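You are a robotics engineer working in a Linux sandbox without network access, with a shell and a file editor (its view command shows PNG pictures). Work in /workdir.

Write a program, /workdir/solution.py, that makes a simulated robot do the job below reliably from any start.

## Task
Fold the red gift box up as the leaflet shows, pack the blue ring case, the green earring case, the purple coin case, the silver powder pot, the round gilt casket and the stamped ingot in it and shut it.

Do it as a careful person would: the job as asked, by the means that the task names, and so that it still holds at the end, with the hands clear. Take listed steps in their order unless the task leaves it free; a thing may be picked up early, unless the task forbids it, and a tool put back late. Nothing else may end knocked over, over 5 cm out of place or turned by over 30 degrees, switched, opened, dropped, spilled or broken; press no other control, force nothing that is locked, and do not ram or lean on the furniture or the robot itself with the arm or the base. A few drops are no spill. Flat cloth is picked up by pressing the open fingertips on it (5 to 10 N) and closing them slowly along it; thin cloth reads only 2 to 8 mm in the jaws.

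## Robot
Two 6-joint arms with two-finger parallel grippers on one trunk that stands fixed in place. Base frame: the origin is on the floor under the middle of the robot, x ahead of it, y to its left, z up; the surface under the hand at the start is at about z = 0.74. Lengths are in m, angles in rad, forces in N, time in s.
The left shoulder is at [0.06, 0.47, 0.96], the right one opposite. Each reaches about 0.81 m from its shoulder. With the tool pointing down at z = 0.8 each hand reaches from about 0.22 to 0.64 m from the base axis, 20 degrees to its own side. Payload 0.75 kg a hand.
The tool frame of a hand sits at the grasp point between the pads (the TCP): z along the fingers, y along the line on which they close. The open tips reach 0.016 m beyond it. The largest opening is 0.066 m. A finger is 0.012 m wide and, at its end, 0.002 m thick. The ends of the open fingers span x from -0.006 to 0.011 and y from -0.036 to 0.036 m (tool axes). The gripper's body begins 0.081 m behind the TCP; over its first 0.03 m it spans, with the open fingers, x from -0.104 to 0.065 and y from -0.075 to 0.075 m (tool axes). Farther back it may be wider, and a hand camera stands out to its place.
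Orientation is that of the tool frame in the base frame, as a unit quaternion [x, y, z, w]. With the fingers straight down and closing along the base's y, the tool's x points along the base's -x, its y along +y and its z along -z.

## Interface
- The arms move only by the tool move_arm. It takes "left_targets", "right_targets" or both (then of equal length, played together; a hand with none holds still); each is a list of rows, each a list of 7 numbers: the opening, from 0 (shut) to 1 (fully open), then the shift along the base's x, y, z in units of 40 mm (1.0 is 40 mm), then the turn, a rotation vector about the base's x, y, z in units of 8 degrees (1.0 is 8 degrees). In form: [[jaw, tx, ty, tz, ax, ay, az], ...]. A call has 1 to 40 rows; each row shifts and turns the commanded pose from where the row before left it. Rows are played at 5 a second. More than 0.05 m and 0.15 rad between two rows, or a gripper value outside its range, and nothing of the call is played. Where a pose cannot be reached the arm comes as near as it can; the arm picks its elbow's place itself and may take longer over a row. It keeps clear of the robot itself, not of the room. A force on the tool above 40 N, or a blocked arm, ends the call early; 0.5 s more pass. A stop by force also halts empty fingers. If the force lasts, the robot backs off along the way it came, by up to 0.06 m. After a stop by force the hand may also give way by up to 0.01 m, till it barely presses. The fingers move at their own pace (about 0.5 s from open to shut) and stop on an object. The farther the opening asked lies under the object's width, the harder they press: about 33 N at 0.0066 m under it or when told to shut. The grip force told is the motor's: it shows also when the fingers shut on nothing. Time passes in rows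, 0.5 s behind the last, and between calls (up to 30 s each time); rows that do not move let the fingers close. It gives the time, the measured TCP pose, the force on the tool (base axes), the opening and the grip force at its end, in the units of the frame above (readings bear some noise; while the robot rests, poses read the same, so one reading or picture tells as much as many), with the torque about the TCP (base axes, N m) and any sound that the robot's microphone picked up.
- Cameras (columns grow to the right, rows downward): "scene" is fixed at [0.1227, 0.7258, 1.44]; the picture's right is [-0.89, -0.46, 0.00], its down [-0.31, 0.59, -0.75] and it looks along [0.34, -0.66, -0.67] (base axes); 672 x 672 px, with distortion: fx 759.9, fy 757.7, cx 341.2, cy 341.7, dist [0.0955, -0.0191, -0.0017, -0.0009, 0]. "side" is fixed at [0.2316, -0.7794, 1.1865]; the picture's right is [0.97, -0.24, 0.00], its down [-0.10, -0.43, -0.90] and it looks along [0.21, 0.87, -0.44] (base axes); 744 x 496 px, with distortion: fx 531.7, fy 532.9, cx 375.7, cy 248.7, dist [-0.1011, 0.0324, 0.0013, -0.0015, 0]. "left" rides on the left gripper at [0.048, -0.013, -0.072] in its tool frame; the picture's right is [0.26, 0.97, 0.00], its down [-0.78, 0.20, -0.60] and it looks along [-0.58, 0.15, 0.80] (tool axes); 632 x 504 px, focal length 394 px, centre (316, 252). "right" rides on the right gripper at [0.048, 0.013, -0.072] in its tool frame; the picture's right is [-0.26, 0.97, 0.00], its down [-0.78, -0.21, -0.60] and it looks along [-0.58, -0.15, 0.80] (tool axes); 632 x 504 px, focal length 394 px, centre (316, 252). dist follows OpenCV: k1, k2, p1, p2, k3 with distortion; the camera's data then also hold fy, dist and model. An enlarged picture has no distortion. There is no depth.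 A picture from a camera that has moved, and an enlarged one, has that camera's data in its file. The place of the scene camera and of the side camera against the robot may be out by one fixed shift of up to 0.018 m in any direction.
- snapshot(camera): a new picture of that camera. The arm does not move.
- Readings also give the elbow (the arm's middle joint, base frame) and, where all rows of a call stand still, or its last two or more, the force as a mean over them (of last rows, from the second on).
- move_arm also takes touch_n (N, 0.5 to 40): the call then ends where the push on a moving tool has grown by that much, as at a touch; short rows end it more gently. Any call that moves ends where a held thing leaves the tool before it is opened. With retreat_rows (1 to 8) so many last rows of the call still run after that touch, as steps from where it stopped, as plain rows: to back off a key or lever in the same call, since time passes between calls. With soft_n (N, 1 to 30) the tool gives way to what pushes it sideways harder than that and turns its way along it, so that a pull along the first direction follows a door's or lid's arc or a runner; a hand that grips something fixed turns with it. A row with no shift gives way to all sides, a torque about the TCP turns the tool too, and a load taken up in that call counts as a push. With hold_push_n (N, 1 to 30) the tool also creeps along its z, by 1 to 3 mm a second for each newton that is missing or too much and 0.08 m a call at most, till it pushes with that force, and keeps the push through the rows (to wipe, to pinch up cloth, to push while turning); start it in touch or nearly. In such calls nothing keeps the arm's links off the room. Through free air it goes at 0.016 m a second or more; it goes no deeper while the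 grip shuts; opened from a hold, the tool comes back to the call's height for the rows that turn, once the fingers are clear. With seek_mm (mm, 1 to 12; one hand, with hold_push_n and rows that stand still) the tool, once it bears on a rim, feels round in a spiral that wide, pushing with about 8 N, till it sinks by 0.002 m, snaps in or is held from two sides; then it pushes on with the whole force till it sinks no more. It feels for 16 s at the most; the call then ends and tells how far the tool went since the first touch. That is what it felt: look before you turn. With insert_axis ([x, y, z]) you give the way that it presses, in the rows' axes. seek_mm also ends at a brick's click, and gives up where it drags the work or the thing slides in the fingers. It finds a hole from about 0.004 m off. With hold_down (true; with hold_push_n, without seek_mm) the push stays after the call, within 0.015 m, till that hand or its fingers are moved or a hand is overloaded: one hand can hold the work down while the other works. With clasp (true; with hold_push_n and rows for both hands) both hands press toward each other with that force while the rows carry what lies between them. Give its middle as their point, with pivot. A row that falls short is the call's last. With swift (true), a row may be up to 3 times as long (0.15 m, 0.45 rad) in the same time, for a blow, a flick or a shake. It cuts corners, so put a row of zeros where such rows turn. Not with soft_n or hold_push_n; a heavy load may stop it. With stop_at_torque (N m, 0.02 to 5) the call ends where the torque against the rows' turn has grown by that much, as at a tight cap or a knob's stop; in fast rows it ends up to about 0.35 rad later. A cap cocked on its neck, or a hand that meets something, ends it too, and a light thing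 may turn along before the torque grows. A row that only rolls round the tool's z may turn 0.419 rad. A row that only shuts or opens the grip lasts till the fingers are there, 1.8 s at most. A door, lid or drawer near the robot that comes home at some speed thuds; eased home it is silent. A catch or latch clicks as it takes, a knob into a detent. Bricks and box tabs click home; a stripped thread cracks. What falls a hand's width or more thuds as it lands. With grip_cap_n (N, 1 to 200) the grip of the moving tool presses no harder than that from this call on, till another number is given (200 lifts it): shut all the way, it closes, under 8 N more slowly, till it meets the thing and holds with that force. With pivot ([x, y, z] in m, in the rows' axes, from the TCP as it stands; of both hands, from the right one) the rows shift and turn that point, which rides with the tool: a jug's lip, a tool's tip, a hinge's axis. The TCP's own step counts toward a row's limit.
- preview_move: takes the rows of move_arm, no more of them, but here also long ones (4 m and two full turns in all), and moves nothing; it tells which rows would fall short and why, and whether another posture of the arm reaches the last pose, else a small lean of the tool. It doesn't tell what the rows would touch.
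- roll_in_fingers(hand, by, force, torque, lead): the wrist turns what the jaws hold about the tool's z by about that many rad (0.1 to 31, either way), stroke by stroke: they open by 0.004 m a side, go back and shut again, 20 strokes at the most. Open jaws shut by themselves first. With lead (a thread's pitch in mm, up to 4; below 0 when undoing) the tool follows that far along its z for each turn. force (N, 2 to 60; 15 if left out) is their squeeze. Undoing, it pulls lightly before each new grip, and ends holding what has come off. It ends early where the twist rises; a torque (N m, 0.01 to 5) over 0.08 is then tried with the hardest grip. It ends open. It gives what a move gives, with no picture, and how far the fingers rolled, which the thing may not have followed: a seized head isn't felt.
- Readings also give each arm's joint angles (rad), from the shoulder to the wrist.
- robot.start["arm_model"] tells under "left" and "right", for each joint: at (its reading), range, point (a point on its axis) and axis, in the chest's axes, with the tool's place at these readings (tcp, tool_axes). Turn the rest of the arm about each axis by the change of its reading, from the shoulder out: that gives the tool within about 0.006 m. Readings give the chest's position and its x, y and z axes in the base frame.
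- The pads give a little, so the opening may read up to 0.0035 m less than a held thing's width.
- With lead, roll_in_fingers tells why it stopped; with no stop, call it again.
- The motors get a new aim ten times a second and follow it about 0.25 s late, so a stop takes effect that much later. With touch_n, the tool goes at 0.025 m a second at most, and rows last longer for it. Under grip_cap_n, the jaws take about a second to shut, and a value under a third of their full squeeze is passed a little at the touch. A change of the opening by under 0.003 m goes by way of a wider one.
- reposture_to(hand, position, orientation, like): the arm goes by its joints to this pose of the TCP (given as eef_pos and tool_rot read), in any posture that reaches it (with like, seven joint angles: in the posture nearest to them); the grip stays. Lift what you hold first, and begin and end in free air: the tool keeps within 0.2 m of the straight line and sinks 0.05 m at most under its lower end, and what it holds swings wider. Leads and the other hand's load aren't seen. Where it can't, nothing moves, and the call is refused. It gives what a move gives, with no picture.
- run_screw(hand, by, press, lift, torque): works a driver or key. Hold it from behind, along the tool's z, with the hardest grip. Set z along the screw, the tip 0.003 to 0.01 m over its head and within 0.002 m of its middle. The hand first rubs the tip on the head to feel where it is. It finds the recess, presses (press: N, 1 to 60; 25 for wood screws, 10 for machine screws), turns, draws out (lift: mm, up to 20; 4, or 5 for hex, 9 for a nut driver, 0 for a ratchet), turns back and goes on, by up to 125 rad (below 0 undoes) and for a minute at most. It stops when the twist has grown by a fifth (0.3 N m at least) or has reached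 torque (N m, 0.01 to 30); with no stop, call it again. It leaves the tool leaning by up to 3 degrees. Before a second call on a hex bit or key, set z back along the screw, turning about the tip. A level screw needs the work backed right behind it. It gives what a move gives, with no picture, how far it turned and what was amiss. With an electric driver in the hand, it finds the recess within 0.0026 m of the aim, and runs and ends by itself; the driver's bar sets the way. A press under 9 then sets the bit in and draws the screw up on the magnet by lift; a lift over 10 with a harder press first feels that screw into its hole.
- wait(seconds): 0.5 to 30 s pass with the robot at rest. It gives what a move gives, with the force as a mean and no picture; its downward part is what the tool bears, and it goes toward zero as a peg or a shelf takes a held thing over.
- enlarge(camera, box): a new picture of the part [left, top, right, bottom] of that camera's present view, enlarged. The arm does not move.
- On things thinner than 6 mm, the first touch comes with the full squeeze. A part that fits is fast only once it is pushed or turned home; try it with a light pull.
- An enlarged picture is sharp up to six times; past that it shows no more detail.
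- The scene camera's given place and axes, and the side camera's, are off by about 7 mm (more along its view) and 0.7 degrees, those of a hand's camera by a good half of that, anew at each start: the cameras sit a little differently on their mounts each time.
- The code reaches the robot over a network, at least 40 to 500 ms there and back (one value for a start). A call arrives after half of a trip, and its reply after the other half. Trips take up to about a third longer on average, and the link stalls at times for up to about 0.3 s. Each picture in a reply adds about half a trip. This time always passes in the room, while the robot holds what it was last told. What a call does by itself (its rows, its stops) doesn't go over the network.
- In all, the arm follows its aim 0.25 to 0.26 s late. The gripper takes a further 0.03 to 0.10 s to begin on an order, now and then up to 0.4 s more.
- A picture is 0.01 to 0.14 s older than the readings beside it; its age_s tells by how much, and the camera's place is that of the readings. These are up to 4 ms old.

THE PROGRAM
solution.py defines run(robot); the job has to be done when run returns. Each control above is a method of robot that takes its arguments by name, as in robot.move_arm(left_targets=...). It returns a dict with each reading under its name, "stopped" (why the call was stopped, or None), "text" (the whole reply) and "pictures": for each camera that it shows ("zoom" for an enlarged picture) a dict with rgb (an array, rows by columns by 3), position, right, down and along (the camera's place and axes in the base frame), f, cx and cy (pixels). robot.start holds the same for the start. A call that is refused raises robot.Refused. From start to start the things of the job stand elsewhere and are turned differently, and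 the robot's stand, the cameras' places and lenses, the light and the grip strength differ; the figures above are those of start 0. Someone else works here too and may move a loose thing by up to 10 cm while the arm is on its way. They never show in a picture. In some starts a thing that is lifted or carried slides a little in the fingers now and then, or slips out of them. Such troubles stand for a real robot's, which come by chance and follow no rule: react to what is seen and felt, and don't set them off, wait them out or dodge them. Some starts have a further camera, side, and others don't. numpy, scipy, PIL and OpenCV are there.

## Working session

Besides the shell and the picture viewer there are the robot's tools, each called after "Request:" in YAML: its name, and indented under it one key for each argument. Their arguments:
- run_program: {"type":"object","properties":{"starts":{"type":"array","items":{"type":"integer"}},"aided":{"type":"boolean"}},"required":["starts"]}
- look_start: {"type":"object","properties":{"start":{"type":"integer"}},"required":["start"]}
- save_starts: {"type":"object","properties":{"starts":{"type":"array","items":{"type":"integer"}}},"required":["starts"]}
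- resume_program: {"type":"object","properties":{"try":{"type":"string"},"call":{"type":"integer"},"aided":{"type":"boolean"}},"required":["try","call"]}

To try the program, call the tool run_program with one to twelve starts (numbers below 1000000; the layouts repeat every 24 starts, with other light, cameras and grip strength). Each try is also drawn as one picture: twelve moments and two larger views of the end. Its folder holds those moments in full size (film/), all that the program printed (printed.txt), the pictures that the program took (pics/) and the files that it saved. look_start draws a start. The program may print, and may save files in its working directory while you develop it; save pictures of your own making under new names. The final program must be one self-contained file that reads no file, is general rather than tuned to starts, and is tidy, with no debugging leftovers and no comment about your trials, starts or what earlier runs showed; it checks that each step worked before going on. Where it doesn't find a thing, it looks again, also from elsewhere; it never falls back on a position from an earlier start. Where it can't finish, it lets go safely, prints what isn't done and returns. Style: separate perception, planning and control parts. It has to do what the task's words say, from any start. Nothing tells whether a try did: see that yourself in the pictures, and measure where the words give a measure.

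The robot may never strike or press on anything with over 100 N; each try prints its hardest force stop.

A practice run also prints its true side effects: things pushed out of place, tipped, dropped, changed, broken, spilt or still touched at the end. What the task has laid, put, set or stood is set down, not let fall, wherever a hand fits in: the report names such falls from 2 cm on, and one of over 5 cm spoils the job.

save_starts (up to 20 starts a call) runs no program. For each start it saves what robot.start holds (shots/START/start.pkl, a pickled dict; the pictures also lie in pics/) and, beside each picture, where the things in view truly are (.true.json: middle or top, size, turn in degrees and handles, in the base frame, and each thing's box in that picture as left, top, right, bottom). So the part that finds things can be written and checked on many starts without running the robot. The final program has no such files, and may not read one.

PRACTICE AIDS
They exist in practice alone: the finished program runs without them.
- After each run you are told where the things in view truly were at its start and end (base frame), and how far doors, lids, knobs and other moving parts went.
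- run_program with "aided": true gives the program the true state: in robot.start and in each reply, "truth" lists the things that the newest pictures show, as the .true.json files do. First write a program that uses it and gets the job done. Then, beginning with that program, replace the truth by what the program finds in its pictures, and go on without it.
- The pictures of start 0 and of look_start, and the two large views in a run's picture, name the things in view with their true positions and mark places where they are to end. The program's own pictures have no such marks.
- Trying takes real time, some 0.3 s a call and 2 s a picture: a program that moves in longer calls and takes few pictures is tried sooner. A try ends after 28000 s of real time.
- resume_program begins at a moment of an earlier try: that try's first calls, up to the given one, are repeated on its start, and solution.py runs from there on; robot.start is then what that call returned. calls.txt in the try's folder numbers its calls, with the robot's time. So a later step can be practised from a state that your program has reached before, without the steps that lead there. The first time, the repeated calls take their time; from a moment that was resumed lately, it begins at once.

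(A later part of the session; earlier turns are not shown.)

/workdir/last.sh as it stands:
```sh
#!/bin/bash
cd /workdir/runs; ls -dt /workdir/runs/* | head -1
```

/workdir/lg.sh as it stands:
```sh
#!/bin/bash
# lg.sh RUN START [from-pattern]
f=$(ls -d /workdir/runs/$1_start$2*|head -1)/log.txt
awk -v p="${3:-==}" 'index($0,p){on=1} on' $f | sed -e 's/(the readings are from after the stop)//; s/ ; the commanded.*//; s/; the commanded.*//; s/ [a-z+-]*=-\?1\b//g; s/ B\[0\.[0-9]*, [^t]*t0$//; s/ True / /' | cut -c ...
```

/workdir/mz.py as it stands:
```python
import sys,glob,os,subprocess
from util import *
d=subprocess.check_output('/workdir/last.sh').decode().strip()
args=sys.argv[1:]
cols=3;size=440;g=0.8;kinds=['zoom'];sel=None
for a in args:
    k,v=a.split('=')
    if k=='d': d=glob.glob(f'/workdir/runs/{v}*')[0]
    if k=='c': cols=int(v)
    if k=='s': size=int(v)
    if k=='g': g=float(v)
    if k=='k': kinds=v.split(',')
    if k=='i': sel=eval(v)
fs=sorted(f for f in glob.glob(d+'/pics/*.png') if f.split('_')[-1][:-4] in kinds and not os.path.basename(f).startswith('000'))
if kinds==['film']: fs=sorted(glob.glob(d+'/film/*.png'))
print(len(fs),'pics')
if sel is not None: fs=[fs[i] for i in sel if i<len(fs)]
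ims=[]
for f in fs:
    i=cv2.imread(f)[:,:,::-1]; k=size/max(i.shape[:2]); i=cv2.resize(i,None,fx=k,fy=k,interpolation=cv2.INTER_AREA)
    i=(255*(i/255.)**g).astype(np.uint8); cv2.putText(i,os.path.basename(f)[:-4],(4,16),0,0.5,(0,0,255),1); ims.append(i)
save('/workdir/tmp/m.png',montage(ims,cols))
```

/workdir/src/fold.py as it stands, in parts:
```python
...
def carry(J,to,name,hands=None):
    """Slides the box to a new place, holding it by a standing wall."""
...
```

Request:
run_program:
  starts: [5,6,9,15]
  aided: true

```text
start 5: the program ran to its end; ended at 338 s after 190 calls; force stops 0; side effects: none; picture: runs/017_start5/film.png
truly, at the start (base frame, m): red gift box middle [0.456, -0.042, 0.741], turned 3.0 degrees; blue ring case middle [0.622, 0.405, 0.75], turned 167.0 degrees; red gift box inside top [0.456, -0.041, 0.743], turned 3.0 degrees; green earring case middle [0.334, 0.342, 0.749], turned 64.0 degrees; purple coin case middle [0.418, -0.273, 0.748], turned 38.0 degrees; silver powder pot middle [0.409, 0.334, 0.75], turned -176.0 degrees; round gilt casket middle [0.585, -0.263, 0.75], turned -178.0 degrees; stamped ingot middle [0.425, -0.357, 0.748], turned -3.0 degrees; red gift box left front ear middle [0.341, -0.143, 0.741], turned to -0.0 degrees (shut 90.0, open 0.0); red gift box left side middle [0.336, -0.049, 0.741], turned to 0.0 degrees (shut 90.0, open 0.0); red gift box lid middle [0.446, 0.138, 0.741], turned to -0.0 degrees (shut 90.0, open 0.0); red gift box left lid wing middle [0.337, 0.135, 0.741], turned to 0.0 degrees (shut 90.0, open 0.0); red gift box lid flap middle [0.442, 0.221, 0.741], turned to 0.0 degrees (shut 90.0, open 0.0); red gift box back wall middle [0.451, 0.05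, 0.741], turned to -0.0 degrees (shut 90.0, open 0.0); red gift box front wall middle [0.461, -0.135, 0.741], turned to -0.0 degrees (shut 90.0, open 0.0); red gift box left back ear middle [0.331, 0.043, 0.741], turned to 0.0 degrees (shut 90.0, open 0.0)
truly, at the end (base frame, m): red gift box middle [0.422, -0.051, 0.741], turned 1.0 degrees; blue ring case middle [0.622, 0.405, 0.75], turned 167.0 degrees; red gift box inside top [0.422, -0.049, 0.743], turned 1.0 degrees; green earring case middle [0.334, 0.342, 0.749], turned 64.0 degrees; purple coin case middle [0.418, -0.273, 0.748], turned 38.0 degrees; silver powder pot middle [0.409, 0.334, 0.75], turned -176.0 degrees; round gilt casket middle [0.585, -0.263, 0.75], turned -178.0 degrees; stamped ingot middle [0.425, -0.357, 0.748], turned -3.0 degrees; red gift box left back ear middle [0.321, 0.039, 0.765], turned to 5.7 degrees (shut 90.0, open 0.0); red gift box left lid wing middle [0.308, 0.13, 0.742], turned to 0.4 degrees (shut 90.0, open 0.0); red gift box lid middle [0.418, 0.129, 0.742], turned to -0.0 degrees (shut 90.0, open 0.0); red gift box back wall middle [0.42, 0.042, 0.742], turned to 0.0 degrees (shut 90.0, open 0.0); red gift box left side middle [0.32, -0.053, 0.765], turned to 77.5 degrees (shut 90.0, open 0.0); red gift box lid flap middle [0.416, 0.212, 0.742], turned to 0.0 degrees (shut 90.0, open 0.0); red gift box right back ear middle [0.525, 0.044, 0.763], turned to -1.0 degrees (shut 90.0, open 0.0); red gift box right lid wing middle [0.527, 0.135, 0.742], turned to 0.3 degrees (shut 90.0, open 0.0)
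truly, parts that move: red gift box left front ear turns from 90 (shut) to 0 (open) degrees: -0 at the start, -12.2 to 12.9 on the way, 0.5 at the end; red gift box left side turns from 90 (shut) to 0 (open) degrees: 0 at the start, 0 to 140.7 on the way, 77.5 at the end; red gift box lid turns from 90 (shut) to 0 (open) degrees: -0 at the start, -0.1 to 0.1 on the way, -0 at the end; red gift box left lid wing turns from 90 (shut) to 0 (open) degrees: 0 at the start, 0 to 0.4 on the way, 0.4 at the end; red gift box lid flap turns from 90 (shut) to 0 (open) degrees: 0 at the start, 0 to 0 on the way, 0 at the end; red gift box back wall turns from 90 (shut) to 0 (open) degrees: -0 at the start, -6.2 to 2 on the way, 0 at the end; red gift box front wall turns from 90 (shut) to 0 (open) degrees: -0 at the start, -7.6 to 1.1 on the way, 0.6 at the end; red gift box left back ear turns from 90 (shut) to 0 (open) degrees: 0 at the start, -12.1 to 17.9 on the way, 5.7 at the end

start 6: the program ran to its end; ended at 385 s after 196 calls; force stops 0; side effects: none; picture: runs/017_start6/film.png
truly, at the start (base frame, m): red gift box middle [0.455, -0.005, 0.741], turned 2.0 degrees; blue ring case middle [0.34, 0.334, 0.75], turned -166.0 degrees; red gift box inside top [0.455, -0.003, 0.743], turned 2.0 degrees; green earring case middle [0.563, 0.363, 0.749], turned -60.0 degrees; purple coin case middle [0.408, -0.257, 0.748], turned 154.0 degrees; silver powder pot middle [0.446, 0.339, 0.75], turned -56.0 degrees; round gilt casket middle [0.56, -0.212, 0.75], turned -21.0 degrees; stamped ingot middle [0.506, -0.301, 0.748], turned 147.0 degrees; red gift box lid flap middle [0.444, 0.258, 0.741], turned to 0.0 degrees (shut 90.0, open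 0.0); red gift box left front ear middle [0.339, -0.104, 0.741], turned to -0.0 degrees (shut 90.0, open 0.0); red gift box lid middle [0.447, 0.175, 0.741], turned to -0.0 degrees (shut 90.0, open 0.0); red gift box left side middle [0.335, -0.01, 0.741], turned to 0.0 degrees (shut 90.0, open 0.0); red gift box left lid wing middle [0.338, 0.174, 0.741], turned to 0.0 degrees (shut 90.0, open 0.0); red gift box wall top middle [0.46, -0.124, 0.741], turned to -0.0 degrees (shut 90.0, open 0.0); red gift box front wall middle [0.458, -0.098, 0.741], turned to -0.0 degrees (shut 90.0, open 0.0); red gift box inner wall middle [0.461, -0.151, 0.741], turned to -0.0 degrees (shut 90.0, open 0.0)
truly, at the end (base frame, m): red gift box middle [0.416, 0.012, 0.741], turned 5.0 degrees; blue ring case middle [0.34, 0.334, 0.75], turned -166.0 degrees; red gift box inside top [0.416, 0.013, 0.743], turned 5.0 degrees; green earring case middle [0.563, 0.363, 0.749], turned -60.0 degrees; purple coin case middle [0.408, -0.257, 0.748], turned 154.0 degrees; silver powder pot middle [0.446, 0.339, 0.75], turned -56.0 degrees; round gilt casket middle [0.56, -0.212, 0.75], turned -21.0 degrees; stamped ingot middle [0.506, -0.301, 0.748], turned 147.0 degrees; red gift box left back ear middle [0.31, 0.095, 0.765], turned to 6.0 degrees (shut 90.0, open 0.0); red gift box left lid wing middle [0.291, 0.185, 0.742], turned to 0.2 degrees (shut 90.0, open 0.0); red gift box lid middle [0.401, 0.191, 0.742], turned to -0.0 degrees (shut 90.0, open 0.0); red gift box back wall middle [0.408, 0.104, 0.742], turned to 0.0 degrees (shut 90.0, open 0.0); red gift box left side middle [0.315, 0.003, 0.765], turned to 78.0 degrees (shut 90.0, open 0.0); red gift box lid flap middle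 [0.394, 0.274, 0.742], turned to 0.2 degrees (shut 90.0, open 0.0); red gift box right back ear middle [0.517, 0.112, 0.762], turned to -1.3 degrees (shut 90.0, open 0.0); red gift box right lid wing middle [0.51, 0.203, 0.742], turned to 0.1 degrees (shut 90.0, open 0.0)
truly, parts that move: red gift box lid flap turns from 90 (shut) to 0 (open) degrees: 0 at the start, 0 to 0.2 on the way, 0.2 at the end; red gift box left front ear turns from 90 (shut) to 0 (open) degrees: -0 at the start, -13.3 to 12.9 on the way, -0.5 at the end; red gift box lid turns from 90 (shut) to 0 (open) degrees: -0 at the start, -0.2 to 0.2 on the way, -0 at the end; red gift box left side turns from 90 (shut) to 0 (open) degrees: 0 at the start, 0 to 141 on the way, 78 at the end; red gift box left lid wing turns from 90 (shut) to 0 (open) degrees: 0 at the start, 0 to 0.2 on the way, 0.2 at the end; red gift box wall top turns from 90 (shut) to 0 (open) degrees: -0 at the start, -0.1 to 19.9 on the way, 6.1 at the end; red gift box front wall turns from 90 (shut) to 0 (open) degrees: -0 at the start, -7.1 to 2.3 on the way, 0.6 at the end; red gift box inner wall turns from 90 (shut) to 0 (open) degrees: -0 at the start, -0 to 60.8 on the way, 28.7 at the end

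start 9: the program ran to its end; ended at 314 s after 147 calls; force stops 1, the hardest at 40 N; side effects: none; picture: runs/017_start9/film.png
truly, at the start (base frame, m): red gift box middle [0.419, -0.042, 0.741], turned 7.0 degrees; blue ring case middle [0.664, 0.365, 0.75], turned -158.0 degrees; red gift box inside top [0.419, -0.04, 0.743], turned 7.0 degrees; green earring case middle [0.483, 0.416, 0.749], turned 84.0 degrees; purple coin case middle [0.399, -0.418, 0.748], turned 163.0 degrees; silver powder pot middle [0.416, 0.374, 0.75], turned -161.0 degrees; round gilt casket middle [0.571, -0.289, 0.75], turned -100.0 degrees; stamped ingot middle [0.46, -0.252, 0.748], turned 50.0 degrees; red gift box left front ear middle [0.311, -0.15, 0.741], turned to -0.0 degrees (shut 90.0, open 0.0); red gift box left lid wing middle [0.289, 0.127, 0.741], turned to 0.0 degrees (shut 90.0, open 0.0); red gift box lid middle [0.398, 0.137, 0.741], turned to -0.0 degrees (shut 90.0, open 0.0); red gift box left side middle [0.3, -0.056, 0.741], turned to 0.0 degrees (shut 90.0, open 0.0); red gift box left back ear middle [0.289, 0.036, 0.741], turned to 0.0 degrees (shut 90.0, open 0.0); red gift box front wall middle [0.43, -0.134, 0.741], turned to -0.0 degrees (shut 90.0, open 0.0); red gift box wall top middle [0.433, -0.161, 0.741], turned to -0.0 degrees (shut 90.0, open 0.0); red gift box back wall middle [0.408, 0.05, 0.741], turned to -0.0 degrees (shut 90.0, open 0.0)
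truly, at the end (base frame, m): red gift box middle [0.434, -0.068, 0.741], turned 1.0 degrees; blue ring case middle [0.664, 0.365, 0.75], turned -158.0 degrees; red gift box inside top [0.434, -0.066, 0.743], turned 1.0 degrees; green earring case middle [0.483, 0.416, 0.749], turned 84.0 degrees; purple coin case middle [0.399, -0.418, 0.748], turned 163.0 degrees; silver powder pot middle [0.416, 0.374, 0.75], turned -161.0 degrees; round gilt casket middle [0.571, -0.289, 0.75], turned -100.0 degrees; stamped ingot middle [0.462, -0.263, 0.748], turned 37.0 degrees; red gift box left front ear middle [0.333, -0.164, 0.764], turned to -0.2 degrees (shut 90.0, open 0.0); red gift box left side middle [0.332, -0.069, 0.764], turned to 75.1 degrees (shut 90.0, open 0.0); red gift box left back ear middle [0.338, 0.022, 0.766], turned to 15.2 degrees (shut 90.0, open 0.0); red gift box front wall middle [0.435, -0.161, 0.741], turned to -0.0 degrees (shut 90.0, open 0.0); red gift box wall top middle [0.435, -0.188, 0.742], turned to 0.9 degrees (shut 90.0, open 0.0); red gift box inner wall middle [0.436, -0.214, 0.742], turned to 0.9 degrees (shut 90.0, open 0.0); red gift box back wall middle [0.433, 0.025, 0.742], turned to 0.0 degrees (shut 90.0, open 0.0); red gift box left lid wing middle [0.323, 0.114, 0.742], turned to 0.3 degrees (shut 90.0, open 0.0)
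truly, parts that move: red gift box left front ear turns from 90 (shut) to 0 (open) degrees: -0 at the start, -9.4 to 12.8 on the way, -0.2 at the end; red gift box left lid wing turns from 90 (shut) to 0 (open) degrees: 0 at the start, 0 to 0.3 on the way, 0.3 at the end; red gift box lid turns from 90 (shut) to 0 (open) degrees: -0 at the start, -0 to 0.1 on the way, -0 at the end; red gift box left side turns from 90 (shut) to 0 (open) degrees: 0 at the start, 0 to 139 on the way, 75.1 at the end; red gift box left back ear turns from 90 (shut) to 0 (open) degrees: 0 at the start, -9.4 to 32.8 on the way, 15.2 at the end; red gift box front wall turns from 90 (shut) to 0 (open) degrees: -0 at the start, -7.3 to 1.8 on the way, -0 at the end; red gift box wall top turns from 90 (shut) to 0 (open) degrees: -0 at the start, -0 to 2 on the way, 0.9 at the end; red gift box back wall turns from 90 (shut) to 0 (open) degrees: -0 at the start, -8.1 to 2 on the way, 0 at the end

start 15: the program ran to its end; ended at 360 s after 196 calls; force stops 1, the hardest at 40 N; side effects: none; picture: runs/017_start15/film.png
truly, at the start (base frame, m): red gift box middle [0.455, -0.056, 0.741], turned 7.0 degrees; blue ring case middle [0.408, 0.312, 0.75], turned -145.0 degrees; red gift box inside top [0.455, -0.054, 0.743], turned 7.0 degrees; green earring case middle [0.582, 0.318, 0.749], turned 104.0 degrees; purple coin case middle [0.587, -0.371, 0.748], turned -107.0 degrees; silver powder pot middle [0.501, 0.351, 0.75], turned -116.0 degrees; round gilt casket middle [0.34, -0.392, 0.75], turned -68.0 degrees; stamped ingot middle [0.43, -0.294, 0.748], turned -88.0 degrees; red gift box left front ear middle [0.347, -0.165, 0.741], turned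 to -0.0 degrees (shut 90.0, open 0.0); red gift box left side middle [0.336, -0.071, 0.741], turned to 0.0 degrees (shut 90.0, open 0.0); red gift box front wall middle [0.466, -0.148, 0.741], turned to -0.0 degrees (shut 90.0, open 0.0); red gift box wall top middle [0.47, -0.175, 0.741], turned to -0.0 degrees (shut 90.0, open 0.0); red gift box left back ear middle [0.324, 0.021, 0.741], turned to 0.0 degrees (shut 90.0, open 0.0); red gift box inner wall middle [0.473, -0.201, 0.741], turned to -0.0 degrees (shut 90.0, open 0.0); red gift box left lid wing middle [0.323, 0.112, 0.741], turned to 0.0 degrees (shut 90.0, open 0.0); red gift box back wall middle [0.443, 0.036, 0.741], turned to -0.0 degrees (shut 90.0, open 0.0)
truly, at the end (base frame, m): red gift box middle [0.415, -0.062, 0.741], turned 0.0 degrees; blue ring case middle [0.408, 0.312, 0.75], turned -145.0 degrees; red gift box inside top [0.415, -0.061, 0.743], turned 0.0 degrees; green earring case middle [0.582, 0.318, 0.749], turned 104.0 degrees; purple coin case middle [0.587, -0.371, 0.748], turned -107.0 degrees; silver powder pot middle [0.501, 0.351, 0.75], turned -116.0 degrees; round gilt casket middle [0.34, -0.392, 0.75], turned -68.0 degrees; stamped ingot middle [0.43, -0.294, 0.748], turned -88.0 degrees; red gift box left back ear middle [0.316, 0.029, 0.765], turned to 10.2 degrees (shut 90.0, open 0.0); red gift box left lid wing middle [0.304, 0.12, 0.742], turned to 0.2 degrees (shut 90.0, open 0.0); red gift box lid middle [0.414, 0.118, 0.742], turned to -0.0 degrees (shut 90.0, open 0.0); red gift box back wall middle [0.414, 0.03, 0.742], turned to 0.0 degrees (shut 90.0, open 0.0); red gift box left side middle [0.312, -0.063, 0.764], turned to 75.4 degrees (shut 90.0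, open 0.0); red gift box lid flap middle [0.413, 0.201, 0.742], turned to 0.1 degrees (shut 90.0, open 0.0); red gift box right back ear middle [0.519, 0.03, 0.763], turned to -1.1 degrees (shut 90.0, open 0.0); red gift box right lid wing middle [0.523, 0.121, 0.742], turned to 0.4 degrees (shut 90.0, open 0.0)
truly, parts that move: red gift box left front ear turns from 90 (shut) to 0 (open) degrees: -0 at the start, -10.8 to 14.2 on the way, 0.5 at the end; red gift box left side turns from 90 (shut) to 0 (open) degrees: 0 at the start, 0 to 138.4 on the way, 75.4 at the end; red gift box front wall turns from 90 (shut) to 0 (open) degrees: -0 at the start, -5.8 to 0.9 on the way, 0.8 at the end; red gift box wall top turns from 90 (shut) to 0 (open) degrees: -0 at the start, -0 to 12.3 on the way, 4.5 at the end; red gift box left back ear turns from 90 (shut) to 0 (open) degrees: 0 at the start, -10.7 to 25.8 on the way, 10.2 at the end; red gift box inner wall turns from 90 (shut) to 0 (open) degrees: -0 at the start, -0 to 72.6 on the way, 34 at the end; red gift box left lid wing turns from 90 (shut) to 0 (open) degrees: 0 at the start, 0 to 0.3 on the way, 0.2 at the end; red gift box back wall turns from 90 (shut) to 0 (open) degrees: -0 at the start, -8.6 to 1.4 on the way, 0 at the end
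```

```bash
cd /workdir; ./lg.sh 017 15 | grep -v "land\|guess\|look.* True" | cut -c1-135 | head -90
```

```text
== side- right lean 20
#17 look r (182, 209, 0.9)  B[0.4485 -0.0541 7.3]  | 
   lever -0.49 tilt -4.2
#20 level r e[0.1 -0.8 -1.2] r[0.0 0.8 -1.4] F[-6 -6 12] o66.0 g0 | 
   lever 0.01 tilt -3.5
#21 level r e[0.0 -0.0 -0.6] r[0.1 0.6 -1.3] F[-7 -4 12] o66.0 g0 | 
   lever 0.44 tilt -2.8
#22 shut r e[-2.1 0.6 0.1] r[-0.0 0.5 -0.4] F[-1 -0 0] o65.9 g0 | 
   TEXT stopped in row 5 (right hand): the force on the tool passed its limit at 40 N
#24 look r (182, 213, 7.1) (61, 63) B[0.4652 -0.0476 9.0]  | 
   lever -0.33 tilt -5.0
#27 level r e[-0.2 -0.3 -1.5] r[-0.2 1.4 -2.2] F[-4 0 10] o65.8 g0 | 
   lever 0.15 tilt -4.3
#28 level r e[0.0 0.1 -0.8] r[0.2 1.5 -1.7] F[-5 -2 12] o65.8 g0 | 
   lever 0.4 tilt -3.6
#29 shut r e[-3.7 -0.0 -0.4] r[0.1 1.5 -1.2] F[-9 -6 29] o59.5 g10 | 
#30 turn->57,48 r e[0.1 0.4 -5.8] r[-0.9 -0.6 -0.0] F[-3 2 16] o34.0 g0 | side-=17
#32 look r (168, 214, 0.8) (58, 60) B[0.4635 -0.0468 8.9] side-=18 | side-=17
   lever 0.83 tilt -1.5
#35 shut r e[0.6 -0.3 -0.3] r[-0.0 -0.3 0.2] F[-5 -2 24] o55.5 g12 | side-=18
#36 turn->70,46 r e[-1.8 0.3 -1.2] r[-0.1 -0.7 0.9] F[-9 -3 24] o41.2 g11 | side-=70
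#38 look r (129, 196, 0.2) (41, 53) B[0.4647 -0.0467 9.0] side-=34 | side-=33
#41 wrap a21->135,15 r e[-5.0 -0.4 -1.1] r[-0.8 1.4 0.7] F[-16 -7 26] o10.3 g0 | side-=133
#43 look r (124, 168, 0.3) (27, 27) B[0.4669 -0.0455 8.8] side-=71 | side-=69
#46 wrap a44->146,25 r e[-3.5 0.6 1.0] r[-1.2 0.4 0.4] F[7 2 18] o26.7 g0 | side-=138 fear-=-11 bear-=-11
#48 look r (151, 188, 0.5) (45, 46) B[0.4680 -0.0446 8.8] side-=76 | side-=76
== carry left 0 [ 0.468  -0.0446  0.1544] [ 0.39   -0.0546  0.    ]
#52 grasp l e[0.8 -1.6 2.0] r[0.1 -0.1 0.2] F[-4 14 3] o1.8 g23 | side-=76
#53 carry l e[5.3 -0.3 -0.6] r[0.0 -0.4 0.1] F[4 -12 -2] o1.8 g23 | side-=75
   felt [ 0.3954 -0.0539  0.0024]
#55 look l (107, 137, 1.5)  B[0.3956 -0.0541 0.4] side-=77 | side-=75
== side+ right lean 10
#58 look r (145, 156, 2.3)  B[0.3969 -0.0543 0.5] side-=76 | 
   lever -0.47 tilt -4.2
#61 level r e[-0.7 -1.0 -0.8] r[-0.3 -0.2 0.4] F[11 8 8] o65.3 g0 | 
   lever -0.21 tilt -3.5
#62 level r e[-0.2 -0.2 -0.8] r[-0.2 -0.2 0.7] F[12 9 8] o66.0 g0 | 
   lever -0.12 tilt -2.8
#63 level r e[0.1 -0.1 -0.4] r[0.1 -0.2 0.2] F[13 8 9] o65.8 g0 | 
   lever 0.48 tilt -2.1
#64 shut r e[-0.7 -0.1 0.1] r[-0.1 -0.1 0.2] F[-6 -4 16] o57.6 g11 | side-=75
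#65 turn->55,48 r e[-7.9 1.2 -5.9] r[-1.3 0.4 1.3] F[-7 -7 28] o35.4 g0 | side+=6 side-=75
#67 look r (151, 160, 0.9) (68, 71) B[0.4011 -0.0558 0.8] side+=6 side-=76 | side+=6
   lever -0.43 tilt -5.0
#70 level r e[-0.6 -0.2 -0.6] r[-0.3 0.1 0.3] F[12 8 8] o65.5 g0 | side+=6
   lever -0.26 tilt -4.3
#71 level r e[-0.3 -0.2 -0.9] r[-0.4 0.0 0.6] F[13 9 7] o65.5 g0 | side+=6
   lever -0.25 tilt -3.6
#72 level r e[-0.0 -0.3 -1.1] r[-0.4 -0.3 0.7] F[13 8 7] o65.8 g0 | side+=6
   lever -0.2 tilt -2.9
#73 level r e[-0.0 -0.2 -0.3] r[-0.0 -0.0 0.5] F[14 7 7] o65.7 g0 | side+=6
   lever 0.3 tilt -2.2
#74 shut r e[-0.7 0.0 -0.2] r[-0.0 -0.0 0.6] F[11 6 18] o57.9 g11 | side+=7 side-=75
#75 turn->60,47 r e[-1.8 -1.8 -2.0] r[1.2 0.8 -1.2] F[-2 -1 26] o43.0 g11 | side+=55 side-=75
#77 look r (118, 125, 1.5) (40, 41) B[0.3944 -0.0559 -0.8] side+=24 side-=76 | side+=24
   lever 0.7 tilt -1.5
#80 shut r e[-0.1 -0.3 0.5] r[0.2 -0.2 0.1] F[9 5 18] o58.4 g10 | side+=25 side-=75
#81 turn->75,45 r e[-3.2 -1.3 -1.0] r[-0.0 -0.0 0.4] F[1 -2 3] o33.5 g3 | side+=93 side-=75
   TEXT stopped in row 9 (right hand): the held thing left the tool
#82 turn->75,45 r e[-2.3 -2.0 -1.1] r[-0.2 0.1 0.3] F[-1 -1 0] o32.9 g1 | side+=86 side-=75
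   TEXT stopped in row 1 (right hand): the held thing left the tool
#83 turn->75,45 r e[-4.4 -2.7 -2.6] r[-0.4 0.1 0.4] F[6 4 18] o36.1 g9 | side+=87 side-=75
#85 look r (104, 107, 1.8) (40, 43) B[0.3865 -0.0545 -2.2] side+=51 side-=76 | side+=50
#88 wrap a30->135,21 r e[0.5 -3.4 -0.5] r[-0.9 -0.4 0.2] F[7 7 16] o19.4 g4 | side+=137 fear+=-4 bear+=-4 side-=75
#90 look r (106, 112, 0.7) (39, 41) B[0.3818 -0.0571 -3.0] side+=70 side-=76 | side+=70 side-=75
#93 wrap a43->146,25 r e[2.6 -3.7 0.6] r[-0.9 -0.6 0.2] F[-0 -1 12] o25.1 g5 | side+=141 fear+=-10 bear+=-10 side-=75
#95 look r (118, 122, 0.5) (43, 44) B[0.3780 -0.0561 -3.9] side+=76 side-=76 | side+=76 side-=75
== fear- right lean 8
#102 look r (88, 109, 1.0)  B[0.3784 -0.0563 -3.9] side+=75 side-=76 | side-=75
#103 down r e[2.1 -2.5 1.8] r[-0.1 -0.3 -0.3] F[-3 -5 3] o0.0 g18 | side-=75
#104 ear90 r e[-4.7 -4.7 -1.9] r[-1.1 0.3 -0.6] F[-9 -13 5] o48.8 g0 | fear-=14 side-=116 front=-6 top=2 B[0.397, -0.054, 0.743],-1,t2
#106 pinch21 r e[-0.1 -1.6 -1.1] r[-0.3 -0.4 0.1] F[-5 -9 3] o21.0 g0 | side-=107 fear-=2
#109 look r False (0, 199, 1.1) (2, 32) B[0.3784 -0.0563 -3.9] side+=75 side-=76 fear-=85 | fear-=2 side-=76
== fear+ right lean 8
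#111 look r False (3, 144, 0.2)  B[0.3784 -0.0563 -3.9] side+=75 side-=76 fear-=85 |
#112 down r e[-1.3 2.0 -0.8] r[0.1 0.2 0.0] F[-9 -6 4] o0.1 g18 |
#113 ear90 r e[-0.3 1.9 -0.1] r[0.2 -0.2 0.1] F[-9 -8 2] o50.5 g0 | fear+=-2
#115 pinch21 r e[-0.2 0.9 -0.6] r[-0.3 -0.2 -0.1] F[-10 -9 2] o21.3 g0 | fear+=-2 side+=74
#118 look r False (0, 168, 0.0) (0, 30) B[0.3784 -0.0563 -3.9] side+=75 fear+=85 side-=76 fear-=85 | fear+=-2
== bear- left lean 8
#126 look l False (4, 78, 0.5)  B[0.3784 -0.0563 -3.9] side+=75 fear+=85 side-=76 fear-=85 | fear-=2 side-=76 fear+=-2
#127 down l e[0.4 -0.2 0.9] r[-0.1 -0.3 0.0] F[-4 8 5] o0.2 g16 | fear-=2 side-=76 fear+=-2
#128 ear90 l e[5.6 9.9 0.9] r[0.7 0.3 2.9] F[-10 22 11] o44.5 g0 | bear-=26 side-=110 back=-8 B[0.41, -0.059, 0.745],2,t2
#130 pinch20 l e[13.6 15.6 -1.5] r[1.5 0.4 3.1] F[-10 25 8] o18.7 g0 | bear-=13 side-=109 back=-3 B[0.416, -0.07, 0.742],2,t1
#133 look l False (0, 165, 2.4) (7, 25) B[0.3784 -0.0563 -3.9] side+=75 fear+=85 side-=76 fear-=85 bear-=85 | bear-=10 side-=76 fear+=-
== bear+ left lean 22
#135 look l False (2, 59, 0.6)  B[0.3784 -0.0563 -3.9] side+=75 fear+=85 side-=76 fear-=85 bear-=85 | side-=76 side+=74
#136 down l e[-0.8 -2.3 3.1] r[0.0 0.2 0.2] F[-14 10 2] o0.0 g16 | bear+=-2 side+=73
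#137 ear90 l e[-1.0 -1.5 2.8] r[0.1 -0.1 0.4] F[-14 11 1] o47.3 g0 | side+=71
#139 pinch18 l e[-0.4 -1.4 4.2] r[-0.1 -0.2 0.2] F[-16 13 2] o18.0 g0 | side+=71 side-=76
```

```bash
cd /workdir; python3 mz.py d=017_start15 k=zoom c=4 s=380
```

```text
13 pics
```

View /workdir/tmp/m.png

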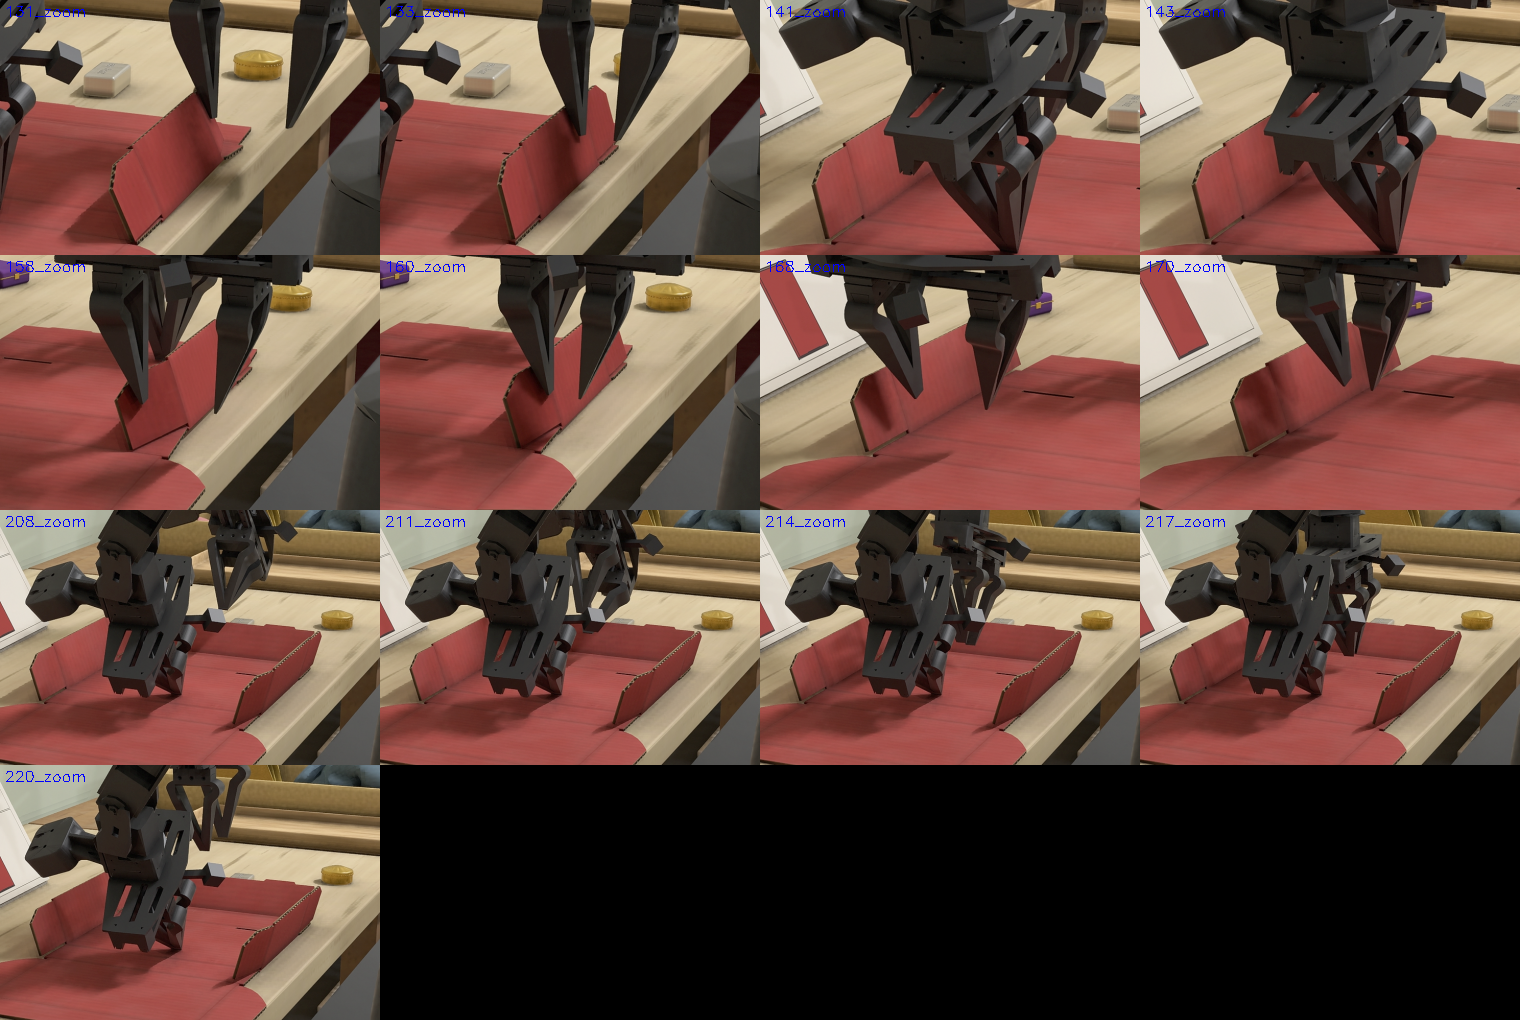

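```bash
cd /workdir
for s in 5 6 9; do echo "#### $s"; ./lg.sh 017 $s | awk '/== fear-/{skip=1} /== inner/{skip=0} /== front/{skip=1} !skip' | grep -v "land\|guess\|look.* True\|level r\|level l\|^#.*look . (" | sed 's/   lever/ L/' | awk '/^ L/{printf "%s", $0; next} {print}' | sed -e 's/ r\[[^]]*\]//; s/ tilt /@/g; s/TEXT stopped in//; s/ B\[.*//' | cut -c1-150; done; ./lg.sh 017 15 | sed -n 3,12p
```

```text
#### 5
== side- right lean 20
 L -0.84@-4.2 L -0.3@-3.5 L -0.03@-2.8 L 0.66@-2.1#23 shut r e[0.0 -0.8 -0.2] F[-9 -9 28] o57.1 g12 | 
#24 turn->55,48 r e[-2.5 -3.0 -2.6] F[-10 -8 23] o42.9 g12 | side-=53
 L 0.47@-1.5#29 shut r e[0.1 -0.3 -0.2] F[-8 -8 27] o55.8 g12 | side-=22
#30 turn->73,45 r e[-2.7 -2.2 -3.1] F[-10 -7 23] o39.4 g13 | side-=75
#35 wrap a22->135,15 r e[-6.5 -1.6 -3.0] F[-13 -10 24] o11.0 g0 | side-=126
#40 wrap a43->146,24 r e[-3.7 -1.4 -1.3] F[9 4 14] o22.9 g5 | side-=139 fear-=-9 bear-=-9
#45 wrap a46->146,27 r e[-6.2 -1.6 -1.2] F[-1 -1 18] o25.3 g5 | side-=141 fear-=-12 bear-=-12
== carry left 0 [ 0.4737 -0.0326  0.0708] [ 0.39 -0.04  0.  ]
#51 grasp l e[2.1 -3.2 6.1] F[-6 12 7] o1.9 g31 | side-=78
#52 carry l e[4.8 -1.2 -0.4] F[6 -13 -4] o1.9 g31 | side-=77
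   felt [ 0.3948 -0.041  -0.0016]
== side+ right lean 12
 L -0.59@-4.2 L -0.17@-3.5 L -0.18@-2.8 L 0.33@-2.1#63 shut r e[0.0 0.2 0.2] F[12 8 17] o58.4 g12 | side-=77
#64 turn->55,48 r e[-5.9 6.2 -3.6] F[-7 -4 28] o36.8 g0 | side+=14 side-=77
 L 0.43@-1.5#69 shut r e[1.3 0.5 0.3] F[12 8 16] o61.0 g11 | side+=15 side-=77
#70 turn->68,47 r e[2.5 2.8 0.1] F[6 6 21] o42.2 g7 | side+=68 side-=77
#75 wrap a21->135,15 r e[3.3 1.9 0.7] F[7 8 19] o11.8 g4 | side+=136 fear+=-2 bear+=-2 side-=77
#80 wrap a44->146,25 r e[7.3 1.2 7.9] F[4 3 2] o26.2 g0 | side+=126 side-=77
    row 16 (right hand): the held thing left the tool
#81 wrap a44->146,25 r e[1.9 1.1 4.0] F[0 -2 11] o24.8 g4 | side+=138 fear+=-2 bear+=-2 side-=77
== inner right lean 4
#134 look r False (8, 63, 0.4) 
 L -0.7@-4.1 L -0.14@-3.4 L 0.29@-2.7#142 shut r e[-0.3 -0.7 -0.3] F[-6 -7 26] o56.6 g12 | side-=78 side+=68
#143 turn->55,51 r e[-1.1 -0.2 -4.6] F[7 11 0] o38.1 g0 | top=8 side-=78 side+=68
    row 9 (right hand): the held thing left the tool
#144 turn->55,51 r e[-1.2 -0.1 -5.7] F[1 2 18] o37.3 g0 | top=8 side-=78 side+=68
 L -0.66@-4.9 L -0.28@-4.2 L -0.22@-3.5 L -0.15@-2.8 L -0.11@-2.1 L 0.55@-1.4#154 shut r e[-0.4 -0.1 0.0] F[-6 -6 23] o56.5 g11 | top=8 side-=78 side+
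#155 turn->60,50 r e[-0.4 -0.6 -0.2] F[-4 -9 26] o47.5 g10 | inner=18 top=44 side-=78 side+=68
#### 6
== side- left lean 26
 L -0.54@-4.2 L -0.16@-3.5 L 0.21@-2.8#22 shut l e[-3.6 -0.7 -0.2] F[-9 11 30] o59.6 g11 | 
#23 turn->56,48 l e[-6.1 -1.3 -2.2] F[-11 11 26] o43.5 g10 | side-=53
 L 0.4@-1.5#28 shut l e[-0.5 0.2 -0.2] F[-8 10 28] o59.2 g11 | side-=23
#29 turn->74,45 l e[-5.7 0.1 -2.5] F[-12 12 27] o38.5 g11 | side-=78
#34 wrap a23->135,16 l e[-2.8 2.1 -1.9] F[-13 11 25] o12.2 g0 | side-=134
#39 wrap a43->146,25 l e[-3.3 0.4 -0.4] F[7 -5 17] o23.7 g4 | side-=140 bear-=-10 fear-=-10
#44 wrap a47->146,27 l e[-3.6 0.7 0.6] F[4 -2 2] o26.0 g2 | side-=141 bear-=-14 fear-=-13
    row 16 (left hand): the held thing left the tool
#45 wrap a47->146,27 l e[-4.3 0.2 1.2] F[4 -3 1] o25.8 g2 | side-=139 bear-=-10 fear-=-9
    row 1 (left hand): the held thing left the tool
#46 wrap a47->146,27 l e[-4.6 0.4 -0.1] F[8 -7 9] o26.8 g4 | side-=139 bear-=-9 fear-=-9
== carry left 0 [ 0.4727 -0.0103  0.0669] [ 0.39   -0.0024  0.    ]
#52 grasp l e[2.9 -1.4 3.3] F[-7 11 3] o2.1 g20 | side-=80
#53 carry l e[1.1 0.8 0.3] F[4 -11 -4] o2.1 g20 | side-=80
   felt [ 0.391  -0.0016 -0.0007]
== side+ left lean 24
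 L -0.8@-4.2 L -0.23@-3.5 L -0.05@-2.8 L 0.29@-2.1#64 shut l e[-1.7 -0.1 0.1] F[13 -11 16] o55.2 g11 |
#65 turn->55,48 l e[-10.7 2.5 -5.7] F[3 -3 20] o34.6 g0 | side+=11
 L 0.29@-1.5#70 shut l e[-0.8 0.2 -0.0] F[6 -6 14] o57.4 g11 | side+=12
#71 turn->65,47 l e[-5.1 5.2 -2.1] F[0 -1 26] o42.5 g11 | side+=60
 L 0.15@-1.5#76 shut l e[2.1 0.4 1.1] F[8 -8 15] o51.2 g10 | side+=30
#77 turn->78,43 l e[-2.0 5.4 -2.7] F[-0 0 27] o36.1 g11 | side+=82
#82 wrap a24->135,17 l e[-1.7 1.8 -0.3] F[7 -6 20] o15.6 g3 | side+=136 bear+=-2 fear+=-2 side-=79
#87 wrap a43->146,25 l e[-1.4 3.7 1.4] F[-0 1 14] o25.2 g5 | side+=142 bear+=-11 fear+=-11 side-=79
== carry left 0 [0.3652 0.0151 0.1228] [ 0.39   -0.0024  0.    ]
#93 grasp l e[1.2 1.9 -0.7] F[0 1 3] o2.0 g20 | side-=80
#94 carry l e[-0.6 2.3 0.1] F[-3 7 3] o1.9 g20 | side-=81
   felt [0.3893 0.0002 0.0032]
== inner right lean 22
#146 look r False (0, 67, 0.0) 
 L -0.45@-4.1 L -0.21@-3.4 L 0.48@-2.7#154 shut r e[-0.3 -2.4 0.0] F[-6 -6 24] o57.5 g12 | side-=80 side+=60
#155 turn->55,51 r e[-0.2 -3.6 -1.7] F[-5 -8 21] o46.7 g12 | inner=37 top=20 side-=80 side+=60
 L 0.54@-1.5#160 shut r e[-0.3 -1.0 -0.1] F[-12 -10 29] o57.6 g12 | inner=15 top=5 side-=80 side+=60
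#161 turn->70,49 r e[-0.2 -3.2 -2.3] F[-4 -7 22] o41.9 g7 | inner=61 top=16 side-=78 side+=60
#### 9
== side- right lean 10
 L 0.58@-4.2#20 shut r e[1.1 0.1 -0.2] F[-5 -5 26] o56.2 g9 | 
#21 turn->57,48 r e[0.6 -0.3 -1.3] F[-6 -3 22] o43.2 g13 | side-=53
 L 0.37@-1.5#26 shut r e[1.2 -0.5 -0.2] F[-4 -5 24] o54.6 g10 | side-=23
#27 turn->74,45 r e[1.6 -0.4 -2.3] F[-3 -1 20] o38.8 g13 | side-=75
#32 wrap a23->135,16 r e[-3.6 -1.3 -1.8] F[-12 -6 22] o11.7 g0 | side-=132
#37 wrap a42->146,24 r e[-3.9 -1.1 -0.2] F[7 4 16] o23.6 g3 | side-=139 fear-=-9 bear-=-9
== carry left 0 [ 0.4372 -0.0365  0.1376] [ 0.39   -0.0448  0.    ]
#43 grasp l e[0.8 -1.9 0.4] F[-4 12 3] o1.9 g26 | side-=75
#44 carry l e[4.4 -0.9 -0.3] F[4 -15 -2] o1.9 g26 | side-=75
   felt [ 0.3945 -0.0449  0.0015]
== side+ right lean 10
 L -0.22@-4.2 L -0.15@-3.5 L -0.06@-2.8 L 0.43@-2.1#55 shut r e[-0.8 0.2 -0.3] F[6 5 17] o56.5 g10 | 
#56 turn->55,48 r e[-8.3 2.8 -6.3] F[-6 -3 25] o34.4 g0 | side-=74
 L -0.56@-5.0 L -0.17@-4.3 L -0.19@-3.6 L 0.17@-2.9#64 shut r e[-0.6 -0.1 -0.6] F[-8 -6 18] o56.5 g10 | 
#65 turn->56,48 r e[-6.3 1.8 -5.4] F[-3 -1 25] o37.0 g0 | side+=15 side-=74
 L 0.48@-1.5#70 shut r e[1.2 0.2 0.1] F[10 5 18] o61.0 g13 | side+=16 side-=74
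#71 turn->69,46 r e[-0.1 0.4 -1.3] F[-1 -2 25] o42.6 g13 | side+=65 side-=74
 L 0.69@-1.5#76 shut r e[-0.3 0.3 0.2] F[5 4 18] o52.2 g10 | side+=32 side-=74
#77 turn->81,42 r e[-2.8 -0.1 -3.4] F[-3 -2 26] o33.8 g11 | side+=86 side-=74
#82 wrap a27->135,18 r e[1.2 0.6 -0.8] F[2 1 21] o16.0 g5 | side+=136 fear+=-2 bear+=-2 side-=74
#87 wrap a44->146,26 r e[10.2 -0.2 8.5] F[3 2 2] o23.2 g3 | side+=126 side-=74
    row 16 (right hand): the held thing left the tool
#88 wrap a44->146,26 r e[2.9 -0.6 2.5] F[0 -2 11] o25.4 g5 | side+=138 fear+=-2 bear+=-2 side-=74
== inner right lean 4
#141 look r False (0, 58, 0.0) 
#143 look r False (10, 157, 0.0) 
#145 look r False (12, 207, 1.3) 
#147 look r False (10, 250, 2.8) 
Traceback (most recent call last):
  File "solution.py", line 705, in run
    try: job(J)
         ~~~^^^
  File "solution.py", line 697, in job
    crease(J,'inner',20,0); park(J,L,R)
    ~~~~~~^^^^^^^^^^^^^^^^
  File "solution.py", line 519, in crease
    A.move({h:h.swing(*g.pose(10,62,0,85),gap=WIDE)+h.line(*g.pose(10,62,0,55))},learn=True); locate(J,h)
                                                                                              ~~~~~~^^^^^
  File "solution.py", line 516, in locate
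    raise Failed('the box is not where it should be')
<run_path>.Failed: the box is not where it should be

#19 land r e[0.4 -0.7 2.3] r[0.0 0.3 -0.1] F[-6 -8 23] o66.0 g0 | 
   lever -0.49 tilt -4.2
#20 level r e[0.1 -0.8 -1.2] r[0.0 0.8 -1.4] F[-6 -6 12] o66.0 g0 | 
   lever 0.01 tilt -3.5
#21 level r e[0.0 -0.0 -0.6] r[0.1 0.6 -1.3] F[-7 -4 12] o66.0 g0 | 
   lever 0.44 tilt -2.8
#22 shut r e[-2.1 0.6 0.1] r[-0.0 0.5 -0.4] F[-1 -0 0] o65.9 g0 | 
   TEXT stopped in row 5 (right hand): the force on the tool passed its limit at 40 N
#24 look r (182, 213, 7.1) (61, 63) B[0.4652 -0.0476 9.0]  | 
   guess 0
```

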